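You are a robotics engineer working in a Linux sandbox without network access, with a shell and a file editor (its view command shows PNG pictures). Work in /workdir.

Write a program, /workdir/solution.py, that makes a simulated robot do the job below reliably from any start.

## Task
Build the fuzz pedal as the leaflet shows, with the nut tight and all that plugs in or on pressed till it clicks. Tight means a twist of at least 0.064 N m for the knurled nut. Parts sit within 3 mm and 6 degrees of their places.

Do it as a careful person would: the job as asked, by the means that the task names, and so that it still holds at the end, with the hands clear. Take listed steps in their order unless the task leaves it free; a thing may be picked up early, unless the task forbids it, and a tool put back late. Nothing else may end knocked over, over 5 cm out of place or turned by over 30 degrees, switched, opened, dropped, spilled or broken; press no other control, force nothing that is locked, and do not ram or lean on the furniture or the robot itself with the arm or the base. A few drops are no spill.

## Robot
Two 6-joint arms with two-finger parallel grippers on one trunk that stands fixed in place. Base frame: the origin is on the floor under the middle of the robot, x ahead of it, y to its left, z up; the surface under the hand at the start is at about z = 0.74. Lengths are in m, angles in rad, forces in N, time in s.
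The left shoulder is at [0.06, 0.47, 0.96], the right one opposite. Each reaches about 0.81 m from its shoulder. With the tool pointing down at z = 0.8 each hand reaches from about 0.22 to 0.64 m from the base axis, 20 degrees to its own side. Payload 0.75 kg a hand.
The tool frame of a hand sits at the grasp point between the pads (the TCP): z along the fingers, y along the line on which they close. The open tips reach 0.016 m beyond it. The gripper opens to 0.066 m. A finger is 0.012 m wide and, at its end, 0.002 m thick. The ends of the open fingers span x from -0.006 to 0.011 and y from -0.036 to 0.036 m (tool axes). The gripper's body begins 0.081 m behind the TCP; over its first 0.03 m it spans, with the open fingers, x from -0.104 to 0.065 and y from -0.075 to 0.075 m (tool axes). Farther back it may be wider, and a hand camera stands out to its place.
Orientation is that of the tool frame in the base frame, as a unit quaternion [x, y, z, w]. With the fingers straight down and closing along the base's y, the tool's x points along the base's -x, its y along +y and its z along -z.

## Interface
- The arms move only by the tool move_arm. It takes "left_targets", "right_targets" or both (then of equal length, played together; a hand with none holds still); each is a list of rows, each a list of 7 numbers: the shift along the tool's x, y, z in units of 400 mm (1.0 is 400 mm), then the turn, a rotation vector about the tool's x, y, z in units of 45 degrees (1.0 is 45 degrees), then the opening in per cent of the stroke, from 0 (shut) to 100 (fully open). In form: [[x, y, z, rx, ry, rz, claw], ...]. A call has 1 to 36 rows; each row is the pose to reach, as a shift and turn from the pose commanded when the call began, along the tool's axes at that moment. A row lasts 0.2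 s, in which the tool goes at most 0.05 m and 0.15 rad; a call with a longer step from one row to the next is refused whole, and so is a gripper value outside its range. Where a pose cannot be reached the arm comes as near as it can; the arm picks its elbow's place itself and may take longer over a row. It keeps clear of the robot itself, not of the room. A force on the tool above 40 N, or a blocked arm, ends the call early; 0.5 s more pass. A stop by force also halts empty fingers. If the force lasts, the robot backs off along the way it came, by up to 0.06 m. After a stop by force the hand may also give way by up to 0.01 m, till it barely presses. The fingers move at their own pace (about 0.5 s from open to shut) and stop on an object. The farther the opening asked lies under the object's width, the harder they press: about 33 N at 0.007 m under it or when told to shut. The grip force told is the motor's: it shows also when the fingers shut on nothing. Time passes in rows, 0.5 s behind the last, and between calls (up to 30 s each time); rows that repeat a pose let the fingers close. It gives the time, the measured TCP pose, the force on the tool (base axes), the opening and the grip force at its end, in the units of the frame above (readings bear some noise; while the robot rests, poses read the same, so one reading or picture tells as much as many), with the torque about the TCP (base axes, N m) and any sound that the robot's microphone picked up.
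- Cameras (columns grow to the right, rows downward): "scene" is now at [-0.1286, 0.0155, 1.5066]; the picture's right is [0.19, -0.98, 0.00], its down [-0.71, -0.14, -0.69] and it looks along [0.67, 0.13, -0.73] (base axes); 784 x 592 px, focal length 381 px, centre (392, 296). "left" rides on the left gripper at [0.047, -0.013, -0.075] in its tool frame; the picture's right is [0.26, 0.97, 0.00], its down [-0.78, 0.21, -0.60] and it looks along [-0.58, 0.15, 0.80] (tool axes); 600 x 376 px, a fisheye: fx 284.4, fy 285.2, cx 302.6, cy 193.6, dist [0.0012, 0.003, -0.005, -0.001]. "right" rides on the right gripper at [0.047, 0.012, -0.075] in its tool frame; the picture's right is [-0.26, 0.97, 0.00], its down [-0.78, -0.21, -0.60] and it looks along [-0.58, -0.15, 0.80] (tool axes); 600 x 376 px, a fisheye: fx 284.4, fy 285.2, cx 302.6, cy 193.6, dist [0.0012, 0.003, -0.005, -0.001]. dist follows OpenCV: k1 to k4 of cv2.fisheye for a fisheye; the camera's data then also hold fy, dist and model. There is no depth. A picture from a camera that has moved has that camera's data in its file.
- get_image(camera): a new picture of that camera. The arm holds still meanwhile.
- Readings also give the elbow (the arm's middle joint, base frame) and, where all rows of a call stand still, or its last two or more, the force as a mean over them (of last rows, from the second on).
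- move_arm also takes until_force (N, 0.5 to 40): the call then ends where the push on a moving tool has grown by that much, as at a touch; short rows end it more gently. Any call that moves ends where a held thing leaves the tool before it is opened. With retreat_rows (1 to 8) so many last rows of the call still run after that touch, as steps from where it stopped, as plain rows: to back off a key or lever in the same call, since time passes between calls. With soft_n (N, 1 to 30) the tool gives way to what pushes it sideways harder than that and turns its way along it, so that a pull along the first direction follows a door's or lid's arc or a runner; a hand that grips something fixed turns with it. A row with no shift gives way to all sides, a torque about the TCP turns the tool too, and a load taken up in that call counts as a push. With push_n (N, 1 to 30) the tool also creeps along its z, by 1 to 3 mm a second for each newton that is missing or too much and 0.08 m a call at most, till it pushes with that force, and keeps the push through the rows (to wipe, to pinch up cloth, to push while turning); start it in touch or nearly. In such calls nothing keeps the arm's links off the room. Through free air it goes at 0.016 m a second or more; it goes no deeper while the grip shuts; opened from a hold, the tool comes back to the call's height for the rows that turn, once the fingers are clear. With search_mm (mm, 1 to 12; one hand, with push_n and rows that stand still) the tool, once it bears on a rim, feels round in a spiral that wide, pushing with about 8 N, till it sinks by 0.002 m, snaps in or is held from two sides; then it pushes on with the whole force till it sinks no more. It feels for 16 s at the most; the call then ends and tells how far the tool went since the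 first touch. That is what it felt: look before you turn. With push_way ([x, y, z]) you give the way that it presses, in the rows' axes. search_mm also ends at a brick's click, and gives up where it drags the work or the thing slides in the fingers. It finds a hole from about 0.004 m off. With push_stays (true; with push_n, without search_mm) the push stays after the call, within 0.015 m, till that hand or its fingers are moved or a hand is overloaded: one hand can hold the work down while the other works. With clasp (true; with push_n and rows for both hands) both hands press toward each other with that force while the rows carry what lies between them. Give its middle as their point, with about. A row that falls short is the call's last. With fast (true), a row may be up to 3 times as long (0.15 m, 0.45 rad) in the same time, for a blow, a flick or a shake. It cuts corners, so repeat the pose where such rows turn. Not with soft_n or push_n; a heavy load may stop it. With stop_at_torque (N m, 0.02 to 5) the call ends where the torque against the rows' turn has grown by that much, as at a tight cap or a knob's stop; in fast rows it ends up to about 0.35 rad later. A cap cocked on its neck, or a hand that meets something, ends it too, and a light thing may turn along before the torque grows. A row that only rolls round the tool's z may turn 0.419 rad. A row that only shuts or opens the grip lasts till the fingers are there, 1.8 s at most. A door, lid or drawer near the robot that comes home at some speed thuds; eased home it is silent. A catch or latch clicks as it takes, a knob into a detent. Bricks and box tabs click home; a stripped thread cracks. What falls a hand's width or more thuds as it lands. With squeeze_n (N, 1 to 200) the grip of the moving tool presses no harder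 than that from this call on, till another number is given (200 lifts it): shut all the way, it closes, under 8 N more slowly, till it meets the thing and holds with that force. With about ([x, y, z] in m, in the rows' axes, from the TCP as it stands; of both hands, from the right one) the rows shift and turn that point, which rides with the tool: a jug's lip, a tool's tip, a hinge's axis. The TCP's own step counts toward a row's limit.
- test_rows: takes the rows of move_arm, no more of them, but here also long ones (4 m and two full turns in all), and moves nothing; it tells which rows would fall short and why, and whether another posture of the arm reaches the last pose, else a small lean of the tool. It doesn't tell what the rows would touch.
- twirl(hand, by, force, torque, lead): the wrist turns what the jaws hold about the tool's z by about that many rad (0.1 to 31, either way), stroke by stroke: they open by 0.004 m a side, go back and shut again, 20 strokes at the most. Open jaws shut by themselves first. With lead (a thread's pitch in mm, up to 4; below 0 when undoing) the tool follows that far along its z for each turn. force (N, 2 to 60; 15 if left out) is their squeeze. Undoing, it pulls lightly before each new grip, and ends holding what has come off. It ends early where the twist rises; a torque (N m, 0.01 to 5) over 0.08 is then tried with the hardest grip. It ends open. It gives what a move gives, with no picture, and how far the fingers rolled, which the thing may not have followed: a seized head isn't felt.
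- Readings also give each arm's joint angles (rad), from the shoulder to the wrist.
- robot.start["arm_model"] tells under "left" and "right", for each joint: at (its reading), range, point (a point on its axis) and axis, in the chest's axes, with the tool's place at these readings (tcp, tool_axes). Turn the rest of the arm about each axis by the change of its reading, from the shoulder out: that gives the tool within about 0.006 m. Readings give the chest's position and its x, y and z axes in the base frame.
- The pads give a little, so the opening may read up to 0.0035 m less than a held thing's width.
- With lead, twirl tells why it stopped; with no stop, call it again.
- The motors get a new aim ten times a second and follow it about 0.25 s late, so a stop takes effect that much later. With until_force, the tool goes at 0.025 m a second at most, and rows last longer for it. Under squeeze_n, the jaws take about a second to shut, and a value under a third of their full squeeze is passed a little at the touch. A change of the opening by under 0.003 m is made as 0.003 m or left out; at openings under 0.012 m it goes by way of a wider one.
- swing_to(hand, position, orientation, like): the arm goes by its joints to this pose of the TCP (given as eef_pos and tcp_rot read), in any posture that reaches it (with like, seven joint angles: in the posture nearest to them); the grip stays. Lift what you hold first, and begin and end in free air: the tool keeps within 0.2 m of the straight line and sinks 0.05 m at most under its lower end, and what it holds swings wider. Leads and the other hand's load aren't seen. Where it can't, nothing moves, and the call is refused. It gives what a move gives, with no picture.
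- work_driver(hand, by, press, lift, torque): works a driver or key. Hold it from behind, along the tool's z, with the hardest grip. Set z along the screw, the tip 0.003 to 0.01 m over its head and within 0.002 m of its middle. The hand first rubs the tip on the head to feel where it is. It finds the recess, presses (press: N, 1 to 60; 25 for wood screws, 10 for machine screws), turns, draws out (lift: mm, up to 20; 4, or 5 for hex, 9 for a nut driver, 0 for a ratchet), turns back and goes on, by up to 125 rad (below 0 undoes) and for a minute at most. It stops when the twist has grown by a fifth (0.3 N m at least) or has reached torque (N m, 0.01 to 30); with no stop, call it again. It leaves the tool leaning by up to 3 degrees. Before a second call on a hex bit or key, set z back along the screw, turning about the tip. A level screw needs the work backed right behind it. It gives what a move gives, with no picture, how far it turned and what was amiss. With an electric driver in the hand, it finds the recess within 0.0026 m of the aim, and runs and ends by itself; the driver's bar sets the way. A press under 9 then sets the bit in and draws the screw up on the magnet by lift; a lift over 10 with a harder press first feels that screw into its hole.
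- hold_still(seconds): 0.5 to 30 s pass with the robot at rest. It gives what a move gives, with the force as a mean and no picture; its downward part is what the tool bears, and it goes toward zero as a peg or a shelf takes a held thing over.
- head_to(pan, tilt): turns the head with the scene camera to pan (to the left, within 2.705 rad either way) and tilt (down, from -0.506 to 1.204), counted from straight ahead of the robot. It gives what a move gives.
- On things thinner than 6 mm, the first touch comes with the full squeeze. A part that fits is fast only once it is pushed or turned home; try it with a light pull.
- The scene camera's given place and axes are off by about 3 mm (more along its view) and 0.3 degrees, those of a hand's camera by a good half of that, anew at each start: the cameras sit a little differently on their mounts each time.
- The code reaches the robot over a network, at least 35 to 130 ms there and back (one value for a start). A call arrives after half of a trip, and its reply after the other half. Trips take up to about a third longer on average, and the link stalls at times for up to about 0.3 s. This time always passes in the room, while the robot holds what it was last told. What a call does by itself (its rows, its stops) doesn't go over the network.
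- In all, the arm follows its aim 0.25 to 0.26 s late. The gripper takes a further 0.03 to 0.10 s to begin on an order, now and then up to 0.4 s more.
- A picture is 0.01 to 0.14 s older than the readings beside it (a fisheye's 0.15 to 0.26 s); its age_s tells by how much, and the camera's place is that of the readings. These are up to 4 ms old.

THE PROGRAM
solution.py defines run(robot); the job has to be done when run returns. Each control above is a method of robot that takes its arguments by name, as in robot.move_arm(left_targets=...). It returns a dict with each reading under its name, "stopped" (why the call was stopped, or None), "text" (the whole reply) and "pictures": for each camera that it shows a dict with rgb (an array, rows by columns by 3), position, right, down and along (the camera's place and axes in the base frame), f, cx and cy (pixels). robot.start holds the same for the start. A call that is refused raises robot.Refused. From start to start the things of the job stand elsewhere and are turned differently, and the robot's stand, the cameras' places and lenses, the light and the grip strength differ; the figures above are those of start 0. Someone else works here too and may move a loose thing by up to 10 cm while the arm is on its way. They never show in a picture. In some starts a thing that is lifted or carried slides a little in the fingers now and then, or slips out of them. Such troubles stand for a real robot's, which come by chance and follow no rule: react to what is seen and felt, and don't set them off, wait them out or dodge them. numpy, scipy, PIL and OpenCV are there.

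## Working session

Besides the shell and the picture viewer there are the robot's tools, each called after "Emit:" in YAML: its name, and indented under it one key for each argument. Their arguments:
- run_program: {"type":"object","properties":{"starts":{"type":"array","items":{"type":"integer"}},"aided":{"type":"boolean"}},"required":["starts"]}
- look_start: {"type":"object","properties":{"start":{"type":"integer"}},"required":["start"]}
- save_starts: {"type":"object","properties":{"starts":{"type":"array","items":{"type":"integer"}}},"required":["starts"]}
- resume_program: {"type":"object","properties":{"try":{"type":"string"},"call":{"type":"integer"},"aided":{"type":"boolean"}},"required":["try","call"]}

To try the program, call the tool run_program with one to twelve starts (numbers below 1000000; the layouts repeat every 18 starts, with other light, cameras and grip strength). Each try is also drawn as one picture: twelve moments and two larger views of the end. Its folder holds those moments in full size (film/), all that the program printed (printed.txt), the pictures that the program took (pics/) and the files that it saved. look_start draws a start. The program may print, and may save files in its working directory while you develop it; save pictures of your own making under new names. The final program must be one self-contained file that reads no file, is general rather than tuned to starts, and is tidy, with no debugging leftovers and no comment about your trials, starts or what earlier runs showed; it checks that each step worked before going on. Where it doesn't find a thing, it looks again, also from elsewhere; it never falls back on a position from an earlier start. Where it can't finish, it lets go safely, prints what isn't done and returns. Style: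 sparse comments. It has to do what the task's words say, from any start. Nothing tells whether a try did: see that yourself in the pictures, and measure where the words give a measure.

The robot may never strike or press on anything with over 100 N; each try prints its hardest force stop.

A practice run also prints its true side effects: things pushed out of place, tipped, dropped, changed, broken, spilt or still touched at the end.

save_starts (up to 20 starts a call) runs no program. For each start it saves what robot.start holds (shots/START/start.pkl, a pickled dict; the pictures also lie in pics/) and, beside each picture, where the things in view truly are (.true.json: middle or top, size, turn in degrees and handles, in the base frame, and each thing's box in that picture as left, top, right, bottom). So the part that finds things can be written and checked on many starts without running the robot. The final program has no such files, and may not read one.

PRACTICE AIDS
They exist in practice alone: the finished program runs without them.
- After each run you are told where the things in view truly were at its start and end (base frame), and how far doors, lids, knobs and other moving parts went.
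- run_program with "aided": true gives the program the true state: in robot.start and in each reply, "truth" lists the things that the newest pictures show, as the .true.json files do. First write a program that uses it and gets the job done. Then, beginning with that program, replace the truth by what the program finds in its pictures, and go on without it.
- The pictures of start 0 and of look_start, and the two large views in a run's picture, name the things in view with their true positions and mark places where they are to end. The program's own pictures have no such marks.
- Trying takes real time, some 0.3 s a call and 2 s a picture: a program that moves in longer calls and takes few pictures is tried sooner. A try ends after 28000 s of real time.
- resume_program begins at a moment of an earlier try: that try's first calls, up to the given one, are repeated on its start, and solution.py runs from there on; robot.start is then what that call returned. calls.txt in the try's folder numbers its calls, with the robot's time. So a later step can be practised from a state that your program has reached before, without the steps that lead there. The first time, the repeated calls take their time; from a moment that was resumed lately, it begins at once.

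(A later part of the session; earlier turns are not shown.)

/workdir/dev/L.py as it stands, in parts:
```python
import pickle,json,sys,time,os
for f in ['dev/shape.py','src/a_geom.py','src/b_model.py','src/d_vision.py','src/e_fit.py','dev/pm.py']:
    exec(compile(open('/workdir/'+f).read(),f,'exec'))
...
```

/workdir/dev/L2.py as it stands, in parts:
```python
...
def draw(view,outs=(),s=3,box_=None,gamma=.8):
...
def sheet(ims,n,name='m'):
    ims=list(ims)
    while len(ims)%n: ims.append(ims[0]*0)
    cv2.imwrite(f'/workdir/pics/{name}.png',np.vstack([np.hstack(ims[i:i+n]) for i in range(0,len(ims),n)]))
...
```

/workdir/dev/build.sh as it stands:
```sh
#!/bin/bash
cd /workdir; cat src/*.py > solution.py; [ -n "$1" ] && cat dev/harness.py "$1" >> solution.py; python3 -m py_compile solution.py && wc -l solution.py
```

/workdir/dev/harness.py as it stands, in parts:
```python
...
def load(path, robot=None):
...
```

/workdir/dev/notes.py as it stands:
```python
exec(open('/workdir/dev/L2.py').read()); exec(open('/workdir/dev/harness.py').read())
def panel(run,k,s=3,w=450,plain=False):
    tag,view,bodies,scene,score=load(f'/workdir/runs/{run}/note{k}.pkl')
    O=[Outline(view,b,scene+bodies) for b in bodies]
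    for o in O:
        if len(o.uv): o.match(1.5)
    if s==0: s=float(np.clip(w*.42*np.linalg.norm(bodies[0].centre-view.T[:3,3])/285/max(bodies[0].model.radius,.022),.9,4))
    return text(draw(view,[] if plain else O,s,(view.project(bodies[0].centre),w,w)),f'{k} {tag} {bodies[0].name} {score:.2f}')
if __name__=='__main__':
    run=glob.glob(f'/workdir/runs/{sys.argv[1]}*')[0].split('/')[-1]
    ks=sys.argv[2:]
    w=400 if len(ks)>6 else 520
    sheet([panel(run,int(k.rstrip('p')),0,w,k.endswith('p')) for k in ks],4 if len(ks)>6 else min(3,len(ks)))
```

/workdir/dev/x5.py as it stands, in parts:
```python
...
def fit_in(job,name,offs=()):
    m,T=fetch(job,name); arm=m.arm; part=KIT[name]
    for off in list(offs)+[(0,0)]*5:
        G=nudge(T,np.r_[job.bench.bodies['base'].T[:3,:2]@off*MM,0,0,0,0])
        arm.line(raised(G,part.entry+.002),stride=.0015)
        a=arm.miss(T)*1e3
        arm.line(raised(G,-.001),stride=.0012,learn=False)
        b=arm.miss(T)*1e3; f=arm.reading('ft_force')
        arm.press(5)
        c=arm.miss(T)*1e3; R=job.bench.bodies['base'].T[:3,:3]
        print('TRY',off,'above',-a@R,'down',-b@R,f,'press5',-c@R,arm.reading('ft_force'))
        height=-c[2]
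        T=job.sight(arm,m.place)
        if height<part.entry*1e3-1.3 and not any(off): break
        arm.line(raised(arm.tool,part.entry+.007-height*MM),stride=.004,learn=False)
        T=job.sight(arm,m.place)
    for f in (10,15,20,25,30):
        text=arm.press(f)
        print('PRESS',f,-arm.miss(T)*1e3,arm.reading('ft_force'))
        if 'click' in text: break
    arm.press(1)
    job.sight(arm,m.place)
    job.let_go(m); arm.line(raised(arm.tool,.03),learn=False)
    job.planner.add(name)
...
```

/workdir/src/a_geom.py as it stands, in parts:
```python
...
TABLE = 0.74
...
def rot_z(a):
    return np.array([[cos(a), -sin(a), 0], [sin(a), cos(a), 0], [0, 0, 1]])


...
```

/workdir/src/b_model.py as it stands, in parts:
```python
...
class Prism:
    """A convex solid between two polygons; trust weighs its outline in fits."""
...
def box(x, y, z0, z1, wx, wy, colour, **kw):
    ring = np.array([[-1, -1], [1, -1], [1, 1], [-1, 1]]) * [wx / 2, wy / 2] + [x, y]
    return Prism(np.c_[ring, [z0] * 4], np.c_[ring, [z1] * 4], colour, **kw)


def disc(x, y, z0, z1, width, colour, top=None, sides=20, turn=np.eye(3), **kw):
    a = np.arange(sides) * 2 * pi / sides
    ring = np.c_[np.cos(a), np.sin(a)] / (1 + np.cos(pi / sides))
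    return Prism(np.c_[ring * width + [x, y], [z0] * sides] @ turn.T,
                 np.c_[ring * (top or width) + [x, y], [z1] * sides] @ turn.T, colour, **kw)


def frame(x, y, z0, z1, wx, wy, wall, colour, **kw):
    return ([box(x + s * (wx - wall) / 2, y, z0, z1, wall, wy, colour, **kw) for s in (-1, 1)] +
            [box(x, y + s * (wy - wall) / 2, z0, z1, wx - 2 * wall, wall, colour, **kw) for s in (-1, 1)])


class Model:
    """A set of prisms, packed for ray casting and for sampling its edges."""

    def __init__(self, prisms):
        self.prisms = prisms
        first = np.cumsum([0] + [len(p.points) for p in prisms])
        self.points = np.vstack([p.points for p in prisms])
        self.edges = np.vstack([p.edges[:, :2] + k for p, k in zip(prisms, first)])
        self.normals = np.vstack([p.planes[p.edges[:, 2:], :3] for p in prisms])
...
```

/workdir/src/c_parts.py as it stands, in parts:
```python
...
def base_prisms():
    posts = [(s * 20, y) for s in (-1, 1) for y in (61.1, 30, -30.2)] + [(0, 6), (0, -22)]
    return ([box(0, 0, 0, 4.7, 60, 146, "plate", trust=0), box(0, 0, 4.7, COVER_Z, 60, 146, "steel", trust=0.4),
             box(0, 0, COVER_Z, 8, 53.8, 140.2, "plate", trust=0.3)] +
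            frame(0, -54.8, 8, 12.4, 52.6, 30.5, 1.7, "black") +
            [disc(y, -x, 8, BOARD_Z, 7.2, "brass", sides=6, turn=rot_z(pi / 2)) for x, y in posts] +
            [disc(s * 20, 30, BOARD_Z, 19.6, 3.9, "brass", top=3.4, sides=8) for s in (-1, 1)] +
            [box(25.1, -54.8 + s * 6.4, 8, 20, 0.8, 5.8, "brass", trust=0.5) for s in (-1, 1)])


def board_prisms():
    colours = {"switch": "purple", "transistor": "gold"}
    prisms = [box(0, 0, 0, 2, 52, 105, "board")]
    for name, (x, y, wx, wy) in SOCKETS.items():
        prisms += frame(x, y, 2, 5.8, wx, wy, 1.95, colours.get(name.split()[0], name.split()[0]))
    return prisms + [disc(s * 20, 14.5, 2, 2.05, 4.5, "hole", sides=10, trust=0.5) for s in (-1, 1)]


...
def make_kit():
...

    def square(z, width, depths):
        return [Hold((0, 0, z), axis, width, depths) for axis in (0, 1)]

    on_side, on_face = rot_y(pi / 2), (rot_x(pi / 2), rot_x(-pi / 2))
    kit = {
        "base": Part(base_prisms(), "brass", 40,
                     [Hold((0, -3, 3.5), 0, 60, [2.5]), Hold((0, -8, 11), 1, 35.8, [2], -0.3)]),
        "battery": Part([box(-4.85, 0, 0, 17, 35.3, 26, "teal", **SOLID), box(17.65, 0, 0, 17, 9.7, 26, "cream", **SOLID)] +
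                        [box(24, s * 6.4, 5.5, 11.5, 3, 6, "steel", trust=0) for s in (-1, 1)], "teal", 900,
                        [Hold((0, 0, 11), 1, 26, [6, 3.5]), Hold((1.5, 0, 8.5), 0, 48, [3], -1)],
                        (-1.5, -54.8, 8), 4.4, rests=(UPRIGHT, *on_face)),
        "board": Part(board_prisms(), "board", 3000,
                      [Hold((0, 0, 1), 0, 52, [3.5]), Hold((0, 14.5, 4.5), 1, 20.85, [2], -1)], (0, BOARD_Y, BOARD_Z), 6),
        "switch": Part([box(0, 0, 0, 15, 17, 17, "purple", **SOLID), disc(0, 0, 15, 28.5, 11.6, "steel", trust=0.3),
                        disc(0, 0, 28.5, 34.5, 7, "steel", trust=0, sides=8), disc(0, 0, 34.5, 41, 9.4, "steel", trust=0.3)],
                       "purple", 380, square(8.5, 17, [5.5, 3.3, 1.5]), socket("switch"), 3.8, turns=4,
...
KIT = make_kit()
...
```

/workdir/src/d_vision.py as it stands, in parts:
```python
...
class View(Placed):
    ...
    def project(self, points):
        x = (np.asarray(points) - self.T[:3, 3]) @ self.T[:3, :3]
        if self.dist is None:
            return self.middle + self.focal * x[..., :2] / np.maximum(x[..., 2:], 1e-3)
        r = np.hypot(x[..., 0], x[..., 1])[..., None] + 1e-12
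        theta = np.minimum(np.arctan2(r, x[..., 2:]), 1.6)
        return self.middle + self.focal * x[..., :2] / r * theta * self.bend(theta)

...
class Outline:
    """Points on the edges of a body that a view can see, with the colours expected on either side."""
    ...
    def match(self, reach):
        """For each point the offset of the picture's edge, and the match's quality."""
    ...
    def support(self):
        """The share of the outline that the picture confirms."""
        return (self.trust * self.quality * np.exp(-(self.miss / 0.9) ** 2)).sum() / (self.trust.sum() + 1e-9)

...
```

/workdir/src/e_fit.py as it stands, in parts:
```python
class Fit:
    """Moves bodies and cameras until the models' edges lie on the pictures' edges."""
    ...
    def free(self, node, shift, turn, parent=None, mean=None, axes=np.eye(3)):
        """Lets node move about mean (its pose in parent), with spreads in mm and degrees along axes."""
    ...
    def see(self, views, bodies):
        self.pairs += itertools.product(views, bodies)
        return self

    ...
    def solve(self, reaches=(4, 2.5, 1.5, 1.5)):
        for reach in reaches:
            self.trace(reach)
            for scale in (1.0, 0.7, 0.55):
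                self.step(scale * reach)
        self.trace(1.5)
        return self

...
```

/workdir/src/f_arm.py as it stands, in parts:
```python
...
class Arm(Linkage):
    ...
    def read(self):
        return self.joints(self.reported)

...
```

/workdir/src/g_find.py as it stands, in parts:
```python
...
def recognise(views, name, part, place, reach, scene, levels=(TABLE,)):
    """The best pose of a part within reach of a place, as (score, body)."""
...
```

```bash
cd /workdir; sed -i 's/@off\*MM,0,0,0,0\]/@off*MM,0,0,0]/' dev/x5.py; dev/build.sh dev/x5.py
```

```text
1760 solution.py
```

Emit:
resume_program:
  try: "010_start0"
  call: 59

```text
start 0: the program ran to its end; ended at 293 s after 131 calls; force stops 0; side effects: none; picture: runs/020_start0/film.png
truly, at the start (base frame, m): pedal base middle [0.441, 0.007, 0.75], turned -79.0 degrees; pedal cover middle [0.431, -0.1, 0.755], turned -86.0 degrees; switch washer middle [0.564, -0.158, 0.754], turned -86.0 degrees; circuit board middle [0.467, 0.1, 0.756], turned -98.0 degrees; pedal battery middle [0.597, 0.282, 0.748], turned -66.0 degrees; transistor middle [0.553, 0.138, 0.745], turned -74.0 degrees; transistor middle [0.325, 0.175, 0.745], turned 33.0 degrees; white jack socket middle [0.444, 0.162, 0.747], turned -116.0 degrees; black jack socket middle [0.609, 0.182, 0.747], turned -76.0 degrees; red potentiometer middle [0.49, 0.297, 0.748], turned 168.0 degrees; yellow potentiometer middle [0.601, 0.013, 0.748], turned -77.0 degrees; blue potentiometer middle [0.442, 0.202, 0.748], turned 172.0 degrees; foot switch middle [0.288, 0.092, 0.748], turned 58.0 degrees; knurled nut middle [0.436, -0.19, 0.744], turned -104.0 degrees; red knob middle [0.567, -0.034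, 0.748], turned 116.0 degrees; yellow knob middle [0.386, -0.247, 0.748], turned 43.0 degrees
truly, at the end (base frame, m): pedal base middle [0.339, 0.046, 0.75], turned -14.0 degrees; pedal cover middle [0.431, -0.1, 0.755], turned -86.0 degrees; switch washer middle [0.564, -0.158, 0.754], turned -86.0 degrees; circuit board middle [0.343, 0.062, 0.757], turned -13.0 degrees; pedal battery middle [0.327, -0.007, 0.757], turned -14.0 degrees; transistor middle [0.325, 0.175, 0.745], turned 33.0 degrees; white jack socket middle [0.325, 0.056, 0.764], turned -14.0 degrees; red potentiometer middle [0.49, 0.297, 0.748], turned 168.0 degrees; yellow potentiometer middle [0.601, 0.013, 0.748], turned -77.0 degrees; blue potentiometer middle [0.442, 0.202, 0.748], turned 172.0 degrees; foot switch middle [0.288, 0.092, 0.748], turned 58.0 degrees; knurled nut middle [0.436, -0.19, 0.744], turned -104.0 degrees; red knob middle [0.567, -0.034, 0.748], turned 116.0 degrees; yellow knob middle [0.386, -0.247, 0.748], turned 43.0 degrees; blue knob middle [0.378, -0.185, 0.748], turned 32.0 degrees; switch topper middle [0.305, -0.199, 0.746], turned 129.0 degrees
ad on pedal [ 1.1  -0.38  2.3   0.14 -0.78  0.5 ]
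  note 25 sight white jack score 0.58 d [-0.3  -0.02  0.13] [ 0.48 -0.94  0.  ]
     pedal 0.57 [ 0.08 -0.14  0.02  0.08  0.07  0.04] load on pedal [ 1.66 -1.43 13.98  0.35  0.03  0.5 ]
TRY (0, 1.5) above [ 2.28 -0.12  8.33] down [0.89 0.44 2.2 ] [ 1.  -1.5  8.4] press5 [0.94 0.3  2.02] [ 1.8 -1.8 10.9]
  note 26 sight white jack score 0.42 d [ 0.32 -0.11 -0.26] [-0.07  0.79 -0.06]
     pedal 0.56 [ 0.28  0.11 -0.05 -0.08  0.05 -0.1 ] load on pedal [ 1.02  0.15  2.33 -0.39 -1.3  -0.08]
  note 27 sight white jack score 0.56 d [-0.26  0.08  0.13] [-0.04 -0.77  0.57]
     pedal 0.57 [ 0.03  0.1   0.3   0.05  0.   -0.01] load on pedal [ 0.78  0.15 11.66 -0.46 -0.57 -0.61]
TRY (-1.2, 0) above [-0.85 -1.23  7.11] down [-0.85 -1.29  3.03] [-3.7  5.5  7.9] press5 [-0.96 -0.81  1.95] [ 0.2 -0.3 10. ]
  note 28 sight white jack score 0.45 d [ 0.24 -0.04 -0.18] [ 0.04  0.61 -0.42]
     pedal 0.55 [-1.39 -0.52 -0.32 -0.04 -0.07  0.66] load on pedal [ 0.61  0.21  2.48 -0.23 -0.83 -0.3 ]
  note 29 sight white jack score 0.53 d [-0.29  0.17  0.29] [-0.29 -0.63  0.45]
     pedal 0.57 [-0.07 -0.06  0.3  -0.    0.02  0.01] load on pedal [ 0.04  0.51 10.95 -0.5  -0.22 -0.74]
TRY (0, -1) above [-0.04  0.28  4.82] down [ 0.64 -0.33  2.07] [-2.8  7.8  6.7] press5 [ 0.84 -0.28  1.77] [ 0.2 -0.4 11.8]
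  note 30 sight white jack score 0.45 d [ 0.32 -0.17 -0.3 ] [-0.17  0.72 -0.5 ]
     pedal 0.55 [ 0.24  0.1  -0.33 -0.05  0.01 -0.08] load on pedal [ 0.96 -0.3   2.41 -0.08 -0.88  0.4 ]
  note 31 sight white jack score 0.53 d [-0.24  0.04  0.12] [ 0.51 -0.7   0.16]
     pedal 0.57 [-0.31 -0.13  0.33  0.04 -0.01  0.1 ] load on pedal [ 1.13 -0.57 11.77  0.5   0.04  0.31]
TRY (0, 0) above [ 0.19 -0.97  6.9 ] down [0.23 0.08 2.04] [-3.1  2.9  7.8] press5 [0.29 0.09 2.08] [-0.7  0.3 10.4]
  note 32 sight white jack score 0.43 d [ 0.28 -0.06 -0.16] [-0.02  0.77 -0.27]
     pedal 0.56 [-0.38  0.14 -0.27 -0.   -0.09  0.4 ] load on pedal [ 1.07  0.2   2.53 -0.09 -1.01 -0.2 ]
PRESS 10 [ 1.02 -0.01  2.33] [ 1.2 -1.3 14.1]
   [183 move_arm] heard: snap
PRESS 15 [0.9  0.17 1.44] [ 2.5 -2.8 17.5]
PRESS 20 [0.91 0.12 1.36] [ 0.6  0.3 22.7]
PRESS 25 [ 1.   -0.    1.26] [ 2.7 -2.2 31.4]
PRESS 30 [ 1.   -0.    1.26] [ 1.5 -2.5 33.2]
  note 33 sight white jack score 0.46 d [ 0.27 -0.16 -0.3 ] [-0.11  0.39  0.01]
     pedal 0.57 [ 0.1   0.28 -0.08 -0.08  0.07  0.03] load on pedal [ 1.14  0.17  1.74 -0.56 -1.62 -0.24]
== checkpoint 190  t=292.9 real=103
```

```bash
cd /workdir; export OMP_NUM_THREADS=1; sed -n '/sight battery/,/note 25/p' runs/020_start0/printed.txt | cut -c1-170;  python3 dev/notes.py 020 21 22 23 24 25 28 32 33
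```

```text
  note 8 sight battery score 0.65 d [ 0.07 -0.06 -0.05] [-0.15  0.2  -0.2 ]
     pedal 0.78 [-0.84  0.61  0.07 -0.32 -0.1  -0.27] load on pedal [ 2.61 -0.05 18.9   0.14 -0.48  0.56]
  note 9 sight battery score 0.65 d [ 0.15  0.02 -0.14] [-0.1   0.31  0.08]
     pedal 0.76 [ 0.08 -0.15  0.04 -0.09  0.05 -0.05] load on pedal [-1.82  0.68  7.69  0.25  0.25 -0.06]
TRY (0, 0) above [ 1.24 -2.64  8.44] down [ 0.78 -3.37  4.96] [-1.6  0.4  6.9] press5 [ 0.78 -3.37  4.96] [ 2.3 -3.5  9.8]
  note 10 sight battery score 0.58 d [ 0.35 -0.14  0.05] [0.58 2.81 0.14]
     pedal 0.8 [-0.11  0.02  0.    0.15  0.49 -0.01] load on pedal [ 1.2  -3.33  4.93 -0.17 -3.77 -0.22]
  note 11 sight battery score 0.62 d [ 0.16  0.12 -0.22] [-0.23  0.2  -0.06]
     pedal 0.78 [ 0.34  0.13  0.04 -0.14 -0.43 -0.07] load on pedal [ 2.12 -3.53 14.48 -0.35 -3.63 -0.19]
TRY (0, 0) above [-1.01 -0.87  6.4 ] down [ 0.08 -1.15  2.69] [-5.7  8.1  5.1] press5 [-0.25 -0.07  0.57] [ 0.3 -1.7  6.2]
  note 12 sight battery score 0.66 d [ 0.37 -0.12 -0.51] [-0.    0.6  -0.03]
     pedal 0.76 [-0.27 -0.13  0.17  0.14  0.51  0.1 ] load on pedal [ 0.18  0.29  0.86  0.3  -1.   -0.19]
PRESS 10 [0.13 0.22 0.48] [ 0.4 -3.1 10.6]
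PRESS 15 [0.14 0.24 0.38] [ 1.1 -1.8 14.9]
   [111 move_arm] heard: snap
PRESS 20 [ 0.03  0.04 -0.62] [ 2.7 -5.2 19.7]
PRESS 25 [ 0.1   0.14 -0.68] [-0.4 -1.5 24. ]
PRESS 30 [ 0.12 -0.08 -1.36] [ 2.1 -3.7 30.1]
  note 13 sight battery score 0.66 d [ 0.12  0.18 -0.91] [-0.88  0.41 -0.06]
     pedal 0.77 [ 0.06  0.08  0.21  0.17  0.08 -0.06] load on pedal [ 0.38  0.03 -0.34 -0.22 -1.92 -0.29]
  note 14 locate board score 0.35 d [ 0.3  -0.25  0.33] [-0.13 -0.   -0.01]
take board miss [ 0.29 -0.37  0.29]
gap 0.0512 0.052000000000000005 33.0 miss [ 0.36 -0.57  0.58]
  note 15 inspect 1 board score 0.63 d [ 0.33  0.06 -0.35] [-0.45 -0.1   0.1 ]
  note 16 sight board score 0.62 d [0.01 0.01 0.11] [-0.15  0.01  0.03]
     pedal 0.72 [ 1.07  0.14 -0.51 -0.61  0.15 -0.13] load on pedal [-0.25 -0.72 22.5   0.73 -0.03  0.27]
  note 17 sight board score 0.63 d [ 0.01 -0.   -0.02] [ 0.02  0.01 -0.01]
     pedal 0.72 [-0.64  0.19 -0.29 -1.1   0.45  0.93] load on pedal [ 1.58 -2.47 15.35  1.03 -0.35 -0.85]
TRY (0, 0) above [-0.44  0.27  7.3 ] down [ 0.05 -0.21  2.14] [-0.6 -0.4  7.9] press5 [ 0.16 -0.21  1.95] [ 1.8 -4.1 10. ]
  note 18 sight board score 0.62 d [-0.06 -0.   -0.05] [-0.08 -0.92 -0.  ]
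     pedal 0.57 [-0.49  0.57 -0.01  0.41  1.04  0.42] load on pedal [ 0.59 -0.55  1.99  0.69 -1.16 -0.09]
PRESS 10 [ 0.38 -0.58  1.91] [ 2.4 -0.9 13.6]
PRESS 15 [ 0.26 -0.52  1.82] [ 3.4 -3.3 16.8]
   [135 move_arm] heard: snap
PRESS 20 [-0.16 -0.83  0.74] [ 2.9 -3.6 17.7]
PRESS 25 [-0.19 -0.88  0.65] [ 3.8 -3.  25.7]
PRESS 30 [ 0.05 -0.74 -1.22] [ 6.1 -5.4 26.9]
  note 19 sight board score 0.64 d [-0.24  0.01 -2.17] [-0.12 -2.85  0.54]
     pedal 0.53 [-0.47  0.16 -0.3  -0.28  1.05  0.5 ] load on pedal [ 0.34 -0.7   1.4   2.3  -2.15 -0.39]
== checkpoint 141  t=229.5 real=68
  note 20 locate white jack score 0.63 d [-0.24 -0.09  0.05] [0.81 0.8  0.14]
take white jack miss [-1.05  1.53 -0.26]
gap 0.0139 0.015 32.9 miss [-1.79  0.31  0.16]
  note 21 inspect 21 white jack score 0.04 d [-1.01 -0.01 -0.25] [-1.14 -0.61 -0.57]
  note 22 sight white jack score 0.63 d [ 0.25  0.3  -0.22] [0.49 0.34 0.1 ]
     pedal 0.56 [ 0.01 -1.23  0.98  1.08 -2.66 -0.55] load on pedal [-1.59  1.41 17.34 -1.45  2.22  0.28]
  note 23 sight white jack score 0.52 d [ 0.03  0.01 -0.07] [0.17 0.03 0.32]
     pedal 0.56 [ 0.14  0.29  0.2   0.31 -0.55 -0.11] load on pedal [ 0.58  0.61  9.47  0.18  0.25 -0.25]
TRY (2, 0) above [0.11 0.76 4.87] down [ 1.58 -0.87  1.83] [-2.1  2.4 10.7] press5 [ 1.45 -0.82  1.83] [-0.1  1.7 10.5]
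  note 24 sight white jack score 0.45 d [ 0.38 -0.2  -0.27] [ 0.21  0.96 -0.21]
     pedal 0.55 [ 0.67 -0.53 -0.14 -0.14 -0.17 -0.24] load on pedal [ 1.1  -0.38  2.3   0.14 -0.78  0.5 ]
  note 25 sight white jack score 0.58 d [-0.3  -0.02  0.13] [ 0.48 -0.94  0.  ]
```

View /workdir/pics/m.png

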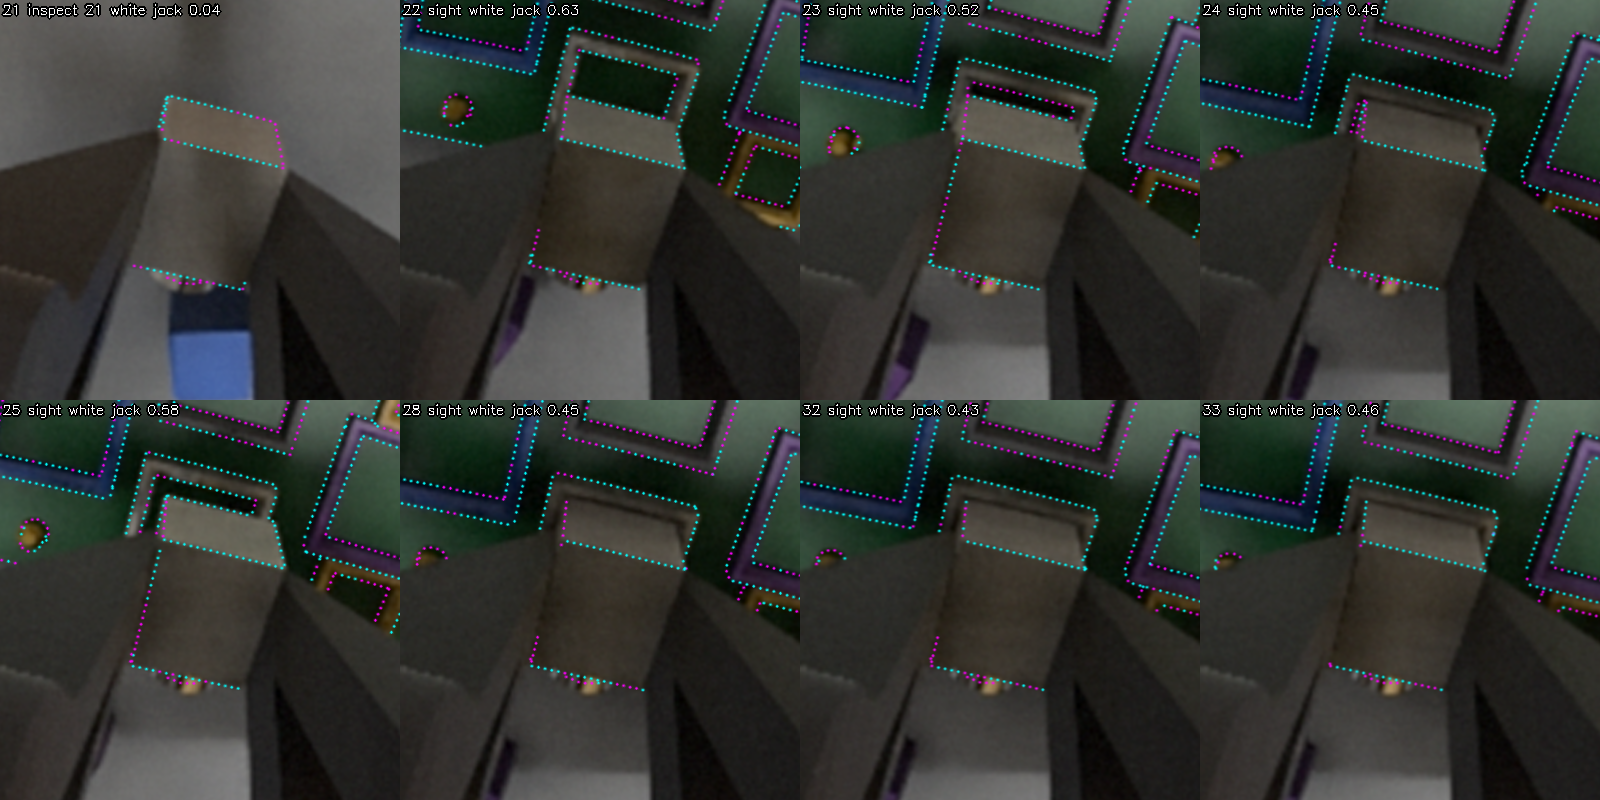

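```bash
cd /workdir; export OMP_NUM_THREADS=1; cat > dev/h4.py <<'E'
exec(open('/workdir/dev/L2.py').read()); exec(open('/workdir/dev/harness.py').read())
P=[]
for run,k in (('020',14),('020',15),('015',12),('015',13)):
    n=load(f'/workdir/runs/{run}_start0/note{k}.pkl'); P.append((n[1],n[2][0]))
for k in (0,1,2,3,4):
    n=load(f'/workdir/runs/016_start0/note{k}.pkl'); v=n[1]
    s,b=recognise([v],'board',KIT['board'],n[2][0].centre,.03,[],(TABLE+.017,))
    f=Fit().free(b,5,5).see([v],[b]).solve((6,4,3,2,1.5)); print(k,s,f.support())
    if f.support()>.45: P.append((v,b))
p=dict(t=2,h=5.8,wb=1.95,wt=1.6,out=0,lx=52,ly=105,px=13.5,py=38.5,by=14.5,jx=14.5,jy=-9.5,sy=-37.5,tx=18.5,ty=-37.5,hy=14.5,hw=4.5,slope=0)
def frame2(x,y,z0,z1,wx,wy,wb,wt,sl,colour):
    out=[]
    for k in range(4):
        R=rot_z(k*pi/2); a,b=(wx/2,wy/2) if k%2==0 else (wy/2,wx/2)
        ring=lambda w,z,s:np.array([[a-s,-b+s,z],[a-s,b-s,z],[a-w,b-w,z],[a-w,-b+w,z]])@R.T+[x,y,0]
        out.append(Prism(ring(wb,z0,0),ring(wt,z1,sl),colour))
    return out
def make(p):
    o=p['out']; S={"red pot": (-p['px'], p['py'], 20.85, 20.85), "yellow pot": (p['px'], p['py'], 20.85, 20.85),
           "blue pot": (0, p['by'], 20.85, 20.85), "white jack": (-p['jx'], p['jy'], 22.85, 19.85),
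           "black jack": (p['jx'], p['jy'], 22.85, 19.85), "switch": (0, p['sy'], 21.85, 21.85),
           "transistor 1": (-p['tx'], p['ty'], 14.85, 14.85), "transistor 2": (p['tx'], p['ty'], 14.85, 14.85)}
    colours = {"switch": "purple", "transistor": "gold"}
    pr=[box(0,0,0,p['t'],p['lx'],p['ly'],'board')]
    for name,(x,y,wx,wy) in S.items(): pr+=frame2(x,y,p['t'],p['h'],wx+o,wy+o,p['wb'],p['wt'],p['slope'],colours.get(name.split()[0], name.split()[0]))
    return Model(pr+[disc(s*20,p['hy'],p['t'],p['t']+.05,p['hw'],'hole',sides=10,trust=.5) for s in (-1,1)])
def refit():
    m=make(p); out=[]
    for v,b in P: b.model=m; out.append(Fit().free(b,3,3).see([v],[b]).solve((2.5,1.5)))
    return out
def score():
    m=make(p); s=0
    for v,b in P:
        b.model=m; o=Outline(v,b,[b]); o.match(1.5); s+=(o.trust*(o.quality*np.exp(-(o.miss/.7)**2)-.25)).sum()
    return s
for it,st in enumerate((.4,.3,.2,.2,.1,.1)):
    refit(); best=score()
    for k in p:
        if k in('lx','ly'): continue
        for d in (st,-st):
            moved=False
            while True:
                p[k]+=d; s=score() if p['wt']>p['slope']+.05 else 0
                if s>best: best=s; moved=True
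                else: p[k]-=d; break
            if moved: break
    print(round(best),{k:round(v,2) for k,v in p.items()},flush=True)
F=refit(); print([round(f.support(),2) for f in F])
sheet([draw(P[i][0],F[i].outlines,3,(P[i][0].project(P[i][1].centre),800,600)) for i in (0,1,-1,-2)],2)
E
python3 dev/h4.py
```

```text
0 0.6759387333436879 0.6246303571025952
1 0.6159517846225803 0.5794866074940307
2 0.6713242861641324 0.6354020806898589
3 0.6551144684714001 0.6088262077914292
4 0.6793762781266455 0.6167857510453234
2763 {'t': 2.0, 'h': 5.8, 'wb': 2.35, 'wt': 1.6, 'out': 0.0, 'lx': 52, 'ly': 105, 'px': 13.5, 'py': 38.5, 'by': 14.5, 'jx': 14.5, 'jy': -9.5, 'sy': -37.5, 'tx': 18.5, 'ty': -37.5, 'hy': 14.5, 'hw': 4.5, 'slope': 0.0}
2930 {'t': 2.0, 'h': 5.8, 'wb': 2.35, 'wt': 1.6, 'out': 0.0, 'lx': 52, 'ly': 105, 'px': 13.5, 'py': 38.5, 'by': 14.5, 'jx': 14.5, 'jy': -9.5, 'sy': -37.5, 'tx': 18.5, 'ty': -37.5, 'hy': 14.2, 'hw': 4.5, 'slope': 0.0}
2929 {'t': 2.0, 'h': 5.8, 'wb': 2.35, 'wt': 1.6, 'out': 0.0, 'lx': 52, 'ly': 105, 'px': 13.5, 'py': 38.5, 'by': 14.5, 'jx': 14.5, 'jy': -9.5, 'sy': -37.5, 'tx': 18.5, 'ty': -37.5, 'hy': 14.2, 'hw': 4.7, 'slope': 0.0}
2929 {'t': 2.0, 'h': 5.8, 'wb': 2.35, 'wt': 1.6, 'out': 0.0, 'lx': 52, 'ly': 105, 'px': 13.5, 'py': 38.5, 'by': 14.5, 'jx': 14.5, 'jy': -9.5, 'sy': -37.5, 'tx': 18.5, 'ty': -37.5, 'hy': 14.2, 'hw': 4.7, 'slope': 0.0}
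3013 {'t': 2.0, 'h': 5.8, 'wb': 2.25, 'wt': 1.5, 'out': -0.1, 'lx': 52, 'ly': 105, 'px': 13.6, 'py': 38.5, 'by': 14.5, 'jx': 14.5, 'jy': -9.5, 'sy': -37.5, 'tx': 18.5, 'ty': -37.5, 'hy': 14.3, 'hw': 4.8, 'slope': 0.0}
3024 {'t': 2.0, 'h': 5.8, 'wb': 2.25, 'wt': 1.5, 'out': -0.1, 'lx': 52, 'ly': 105, 'px': 13.6, 'py': 38.5, 'by': 14.5, 'jx': 14.5, 'jy': -9.5, 'sy': -37.5, 'tx': 18.5, 'ty': -37.5, 'hy': 14.2, 'hw': 4.8, 'slope': 0.0}
[np.float64(0.65), np.float64(0.68), np.float64(0.67), np.float64(0.67), np.float64(0.63), np.float64(0.62), np.float64(0.66), np.float64(0.64), np.float64(0.63)]
```

View /workdir/pics/m.png

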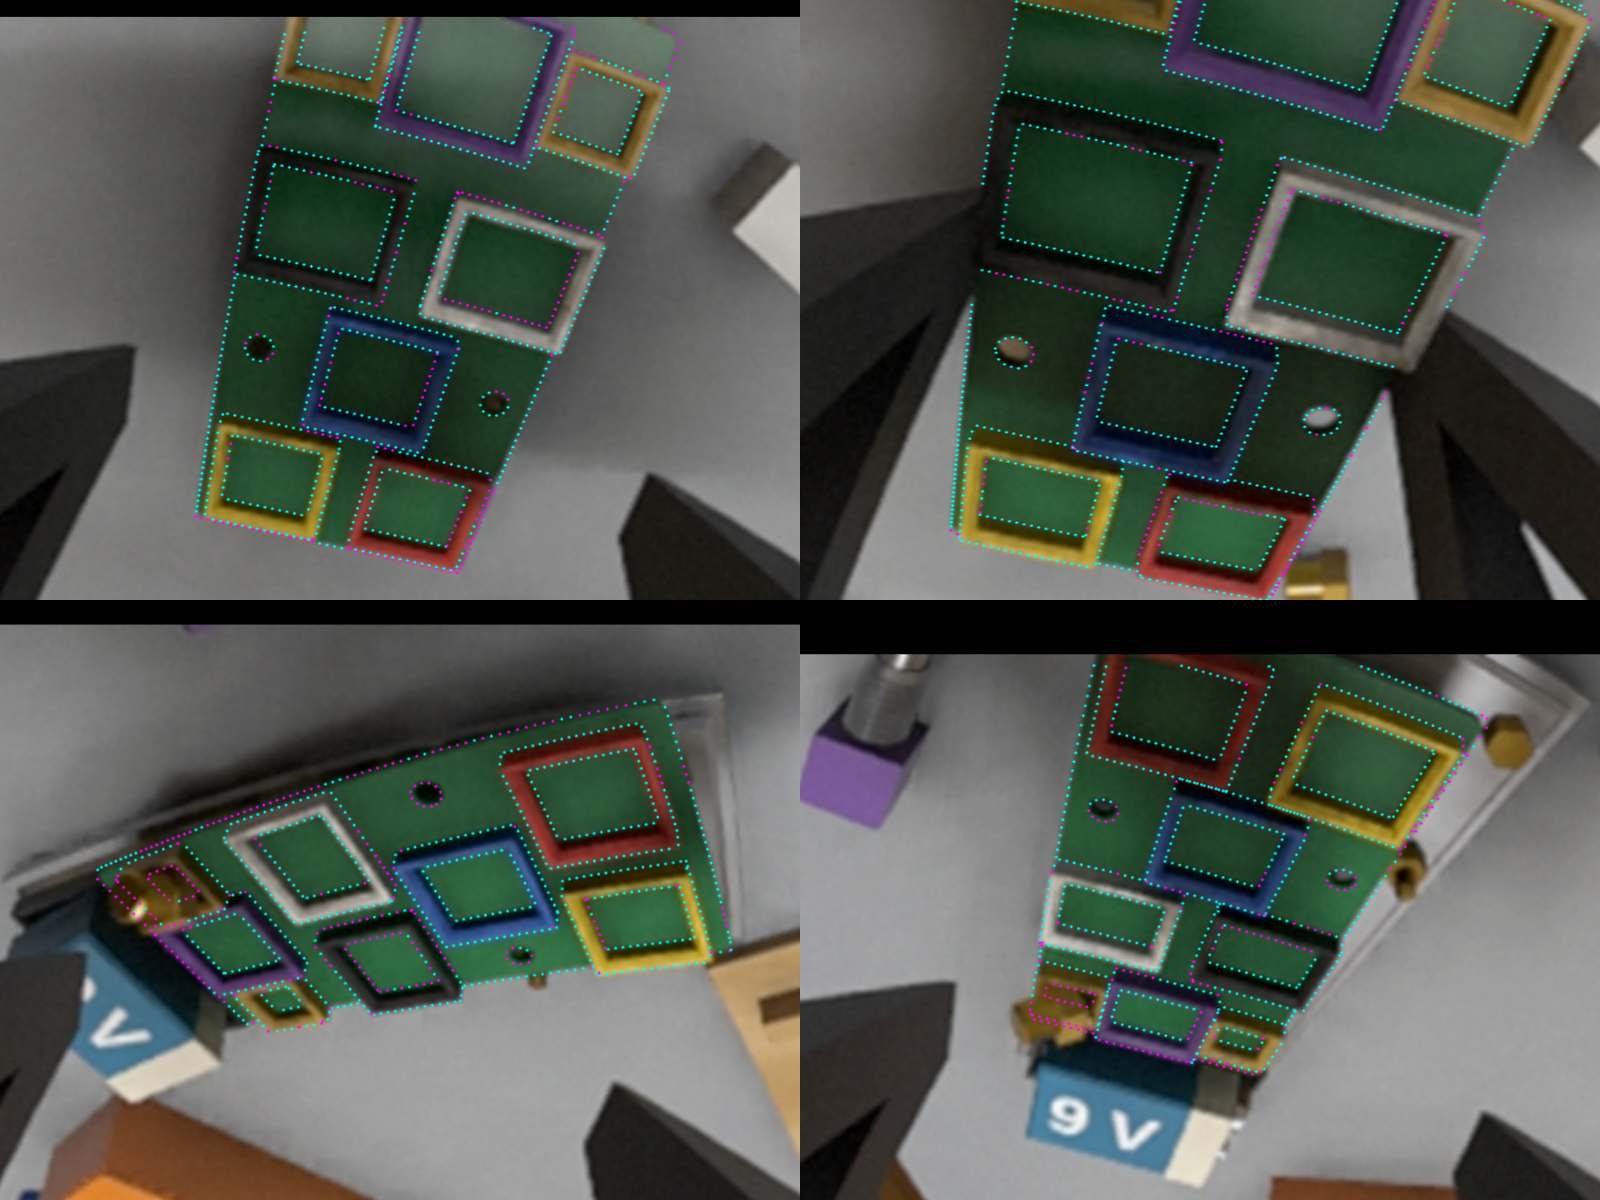

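```bash
cd /workdir; export OMP_NUM_THREADS=1; python3 - <<'E'
s=open('src/b_model.py').read()
a=s.index("def frame("); b=s.index("class Model:")
s=s[:a]+'''def frame(x, y, z0, z1, wx, wy, wall, rim, colour):
    """Four walls that narrow on the inside from wall to rim."""
    def side(k, width, z):
        a, b = (wy / 2, wx / 2) if k % 2 else (wx / 2, wy / 2)
        return np.array([[a, -b, z], [a, b, z], [a - width, b - width, z], [a - width, width - b, z]]) @ rot_z(k * pi / 2).T + [x, y, 0]

    return [Prism(side(k, wall, z0), side(k, rim, z1), colour) for k in range(4)]


'''+s[b:]
open('src/b_model.py','w').write(s)
s=open('src/c_parts.py').read()
s=s.replace('52.6, 30.5, 1.7, "black")','52.6, 30.5, 1.8, 1.5, "black")').replace("wx, wy, 1.95, colours","wx, wy, 2.25, 1.5, colours").replace(".85",".8").replace("2.05, 4.5,","2.05, 4.8,")
s=s.replace("box(-4.8, 0","box(-4.85, 0")
open('src/c_parts.py','w').write(s)
E
grep -n "4.85\|20.8" src/c_parts.py | cut -c1-150; cat dev/lay.py | head -30
(python3 dev/tplan.py 0 1 2 3 4 5 6 7 8 > /tmp/a.txt 2>&1 & python3 dev/tplan.py 9 10 11 12 13 14 15 16 17 > /tmp/b.txt 2>&1; wait); cat /tmp/a.txt /tmp/b.txt
```

```text
7:SOCKETS = {"red pot": (-13.5, 38.5, 20.8, 20.8), "yellow pot": (13.5, 38.5, 20.8, 20.8),
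8:           "blue pot": (0, 14.5, 20.8, 20.8), "white jack": (-14.5, -9.5, 22.8, 19.8),
71:        "battery": Part([box(-4.85, 0, 0, 17, 35.3, 26, "teal", **SOLID), box(17.65, 0, 0, 17, 9.7, 26, "cream", **SOLID)] +
76:                      [Hold((0, 0, 1), 0, 52, [3.5]), Hold((0, 14.5, 4.5), 1, 20.8, [2], -1)], (0, BOARD_Y, BOARD_Z), 6),
import json,glob,numpy as np
def truth(n):
    T={}
    for c in('scene','left','right'):
        for t in json.load(open(f'/workdir/shots/{n}/pics/000_{c}.true.json'))['things']:
            T[(t['name'],tuple(t['centre']))]=t
    return list(T.values())
if __name__=='__main__':
    import cv2
    ims=[]
    col={'red':(0,0,255),'yellow':(0,200,230),'blue':(255,60,0),'white':(200,200,200),'black':(0,0,0),'cover':(0,120,255),'base':(120,120,120),'board':(0,110,0),'battery':(160,120,0),'transistor':(30,110,150),'foot':(160,0,120),'nut':(60,60,60),'washer':(220,170,220),'topper':(0,220,0)}
    for n in range(18):
        im=np.full((290,440,3),255,'u1'); P=lambda p:(220-p[1]*500,(0.76-p[0])*500)
        for s in(-1,1): cv2.circle(im,tuple(int(v) for v in P((.06,.47*s))),int(.595*500),(220,220,220),1)
        T=truth(n)
        for t in T:
            c=[v for k,v in col.items() if k in t['name']][0]
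            w,l=t['size'][:2]
            if t['tilt']>45: w=t['size'][2]
            a=np.radians(t['yaw']); R=np.array([[np.cos(a),-np.sin(a)],[np.sin(a),np.cos(a)]])
            pts=np.array([[-1,-1],[1,-1],[1,1],[-1,1]])*[w/2,l/2]@R.T+t['centre'][:2]
            cv2.fillPoly(im,[np.int32([P(p) for p in pts])],c)
            if l>.1: cv2.circle(im,tuple(int(v) for v in P(R@[0,l/2-.01]+t['centre'][:2])),3,(255,255,255),-1)
        cv2.putText(im,f'{n} ({len(T)})',(3,15),0,.5,(0,0,0)); cv2.rectangle(im,(0,0),(439,289),(0,0,0))
        ims.append(im)
    ims+=[ims[0]*0]*2
    cv2.imwrite('/workdir/pics/m.png',np.vstack([np.hstack(ims[i:i+4]) for i in range(0,20,4)]))
workplace left [0.34 0.05] 75.0 gap 0.019936677559560412 [0.55 0.64] 1
0 base l21>21; battery l14>14,l0>0; board l7>7; transistor 1 l21>21,l28>49,l0>0; transistor 2 l42>35,l0>0; black jack FAIL; white jack l0>0; blue pot l35>39,l0>0; yellow pot FAIL; red pot l0>0,l28>46,l0>0; switch l21>61,l0>0; cover FAIL; washer r21>21; nut r21>21,l0>0; yellow knob r21>21,l0>0; red knob l42>42,l0>0 2s 3s
workplace right [ 0.37 -0.06] 3.508354649267438e-15 gap 0.03595338661048886 [0.66 0.55] 1
1 battery l0>0,r0>0; board r21>21; transistor 1 l42>35,r0>0; transistor 2 r21>56,r0>0; black jack r0>0; white jack r0>0; blue pot FAIL; yellow pot FAIL; red pot l21>53,r0>0; switch r42>40,r0>0; cover r0>0~6; washer r0>0; nut r42>42,r0>0; yellow knob r0>0; red knob r0>0 2s 2s
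workplace left [0.4  0.11] 180.0 gap 0.028133494668737408 [0.54 0.7 ] 1
2 base l0>0~6; battery l0>0; board l0>0; transistor 1 FAIL; black jack l0>0; white jack l0>0; blue pot l28>46,l0>0; yellow pot l35>39,l0>0; red pot l35>39,l0>0; switch l42>40,l0>0; cover l0>0~6; washer r35>35; nut l0>0; blue knob r0>0,l0>0; yellow knob r28>28,l0>0; red knob r14>14,l0>0 2s 2s
workplace left [0.31 0.05] 90.0 gap 0.011096768317558292 [0.54 0.63] 1
3 base r14>14; battery l0>0; board l21>21; transistor 1 l49>28,l0>0; transistor 2 l42>35,l0>0; black jack l0>0; white jack l0>0; blue pot r42>32,l0>0; yellow pot l0>0,l42>32,l0>0; red pot l21>53,l0>0; switch l7>7,l42>40,l0>0; cover r21>21~6,l0>0~6; washer r14>14; nut r21>21,l0>0; yellow knob r21>21,l0>0; red knob r21>21,l0>0 2s 3s
workplace left [0.34 0.06] 90.0 gap 0.02712938118041197 [0.54 0.65] 1
4 base r21>21~6; battery FAIL; board l14>14; transistor 1 r42>35,l0>0; transistor 2 l42>35,l0>0; black jack l0>0; white jack l0>0; blue pot l0>0,l35>39,l0>0; yellow pot l14>60,l0>0; red pot l42>32,l0>0; switch r42>42,l42>40,l0>0; cover FAIL; washer r14>14; nut r7>7,l0>0; yellow knob r42>42,l0>0; red knob r7>7,l0>0 2s 4s
workplace left [0.37 0.06] 180.0 gap 0.03386172132718557 [0.55 0.64] 1
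5 base l7>7~6; battery l0>0; board l14>14; transistor 1 l28>49,l0>0; transistor 2 FAIL; black jack l14>14,l0>0; white jack l0>0; blue pot l0>0,l28>46,l0>0; yellow pot l21>53,l0>0; red pot r14>60~8,l0>0; switch l42>40,l0>0; cover r49>49~6,l0>0~6; washer r21>21; nut r21>21,l0>0; yellow knob r0>0,l0>0; red knob l28>28,l0>0 2s 3s
workplace right [ 0.36 -0.09] 90.0 gap 0.02598211368468678 [0.68 0.53] 1
6 base r21>21; battery r0>0; board l14>14; transistor 1 r35>42,r0>0; transistor 2 l35>35,r35>42,r0>0; black jack r0>0; white jack r21>21,r0>0; blue pot l35>39,r0>0; yellow pot l35>35,r35>39,r0>0; red pot l42>42,r35>39,r0>0; switch l7>7,r35>47,r0>0; cover r42>42~6,r0>0~6; washer r0>0; nut r0>0; yellow knob r0>0; red knob r0>0 3s 3s
workplace right [ 0.46 -0.18] -150.00000000000003 gap 0.023785814899720037 [0.78 0.55] 4
7 base r14>14~6; battery l28>28,r0>0; board r14>14; transistor 1 FAIL; transistor 2 l21>56,r0>0; black jack l28>28,r0>0; white jack r0>0; blue pot FAIL; yellow pot r21>53,r0>0; red pot r28>28,r21>53,r0>0; switch l35>47,r0>0; cover r0>0~6; washer r14>14; nut r0>0; yellow knob r0>0; red knob r0>0 2s 2s
workplace right [ 0.4  -0.18] 180.0 gap 0.02909864502663609 [0.76 0.49] 1
8 base r0>0~6; battery l0>0,r0>0; board r0>0; transistor 1 l35>42,r0>0; transistor 2 l28>49,r0>0; black jack r0>0; white jack l0>0,r0>0; blue pot r28>46,r0>0; yellow pot r21>21,r28>46,r0>0; red pot l35>39,r0>0; switch l42>40,r0>0; cover r0>0~6; washer r0>0; nut r0>0; yellow knob r14>14,r0>0; red knob r0>0 2s 2s
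workplace right [ 0.37 -0.04] 165.0 gap 0.031062732488512428 [0.64 0.55] 1
9 base r7>7~6; battery l35>35,r0>0; board l0>0; transistor 1 l35>42,r0>0; transistor 2 l28>49,r0>0; black jack l28>28,r0>0; white jack l0>0,r0>0; blue pot l35>39,r0>0; yellow pot l21>53,r0>0; red pot FAIL; switch FAIL; cover r0>0~6; washer r0>0; nut r28>28,r0>0; yellow knob r0>0; red knob r0>0 2s 2s
workplace right [ 0.39 -0.06] 180.0 gap 0.02586232715317288 [0.65 0.56] 1
10 base r0>0~6; battery r35>35,r0>0; board r14>14; transistor 1 l35>35,r42>35,r0>0; transistor 2 l21>56,r0>0; black jack l14>14,r0>0; white jack r21>21,r0>0; blue pot FAIL; yellow pot FAIL; red pot FAIL; switch FAIL; cover r0>0~6; washer r0>0; nut r0>0; yellow knob r0>0; red knob r0>0 2s 2s
11 there is no room to build in 3.3136141300201416
workplace right [ 0.34 -0.07] 90.0 gap 0.020000000000000066 [0.66 0.54] 1
12 base r0>0~6; battery r28>28,r0>0; board r14>14; transistor 1 FAIL; transistor 2 l35>35,r42>35,r0>0; black jack l0>0,r0>0; white jack r21>21,r0>0; blue pot l42>42,r42>32,r0>0; yellow pot FAIL; red pot FAIL; switch r42>40,r0>0; cover r0>0~6; cap r0>0; blue knob r21>21,r0>0; yellow knob r0>0; red knob r0>0 2s 2s
workplace right [ 0.28 -0.04] -59.99999999999999 gap 0.01773217399041701 [0.62 0.51] 1
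13 base r0>0~6; battery r28>28,r0>0; board r14>14; transistor 1 r21>21,r42>35,r0>0; transistor 2 l42>35~5,r0>0; black jack r28>28,r0>0; white jack r21>21,r0>0; blue pot l35>39,r0>0; yellow pot l35>39,r0>0; red pot r35>39,r0>0; switch r42>40,r0>0; cover r0>0~6; washer r0>0; nut r0>0; yellow knob r0>0; red knob r0>0 2s 3s
workplace right [ 0.39 -0.04] 180.0 gap 0.03271145681325846 [0.64 0.57] 1
14 base r7>7~6; battery r0>0; board l7>7; transistor 1 l21>21,r21>56,r0>0; transistor 2 l42>42,r21>56,r0>0; black jack r21>21,r0>0; white jack l28>28,r0>0; blue pot l35>39,r0>0; yellow pot l35>39,r0>0; red pot l35>39,r0>0; switch r42>40~8,r0>0; cover r0>0~6; washer r7>7; nut r0>0; yellow knob r0>0; red knob r0>0 2s 3s
workplace right [ 0.31 -0.04] -90.00000000000001 gap 0.030844024369024448 [0.63 0.54] 1
15 base r0>0~6; battery l42>42,r0>0; board l14>14; transistor 1 l42>35,r0>0; transistor 2 r42>35,r0>0; black jack l28>28,r0>0; white jack l28>28,r0>0; blue pot r35>39,r0>0; yellow pot l35>39,r0>0; red pot FAIL; switch l14>14,r42>40,r0>0; cover r0>0~6; washer r0>0; nut r0>0; yellow knob r0>0; red knob r0>0 3s 2s
workplace right [ 0.37 -0.1 ] -165.0 gap 0.021082608564882588 [0.68 0.52] 1
16 base r7>7~6; battery r0>0; board r28>28; transistor 1 l21>56,r0>0; transistor 2 l21>21,r42>35,r0>0; black jack l0>0,r0>0; white jack l0>0,r0>0; blue pot l28>28,r21>53,r0>0; yellow pot l21>53,r0>0; red pot r28>28,r21>53,r0>0; switch l0>0,r28>54,r0>0; cover r0>0~6; washer r0>0; nut r0>0; yellow knob r0>0; red knob r0>0 2s 3s
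workplace right [ 0.37 -0.09] -150.00000000000003 gap 0.009293565440354853 [0.66 0.54] 1
17 base r7>7; battery r42>42,r0>0; board r14>14; transistor 1 l21>56,r0>0; transistor 2 r42>35,r0>0; black jack l7>7,r0>0; white jack r42>42,r0>0; blue pot r28>46,r0>0; yellow pot l28>46,r0>0; red pot l14>60,r0>0; switch l28>54,r0>0; cover r0>0~6; washer r0>0; nut r0>0; yellow knob r0>0; red knob r0>0 3s 2s
```

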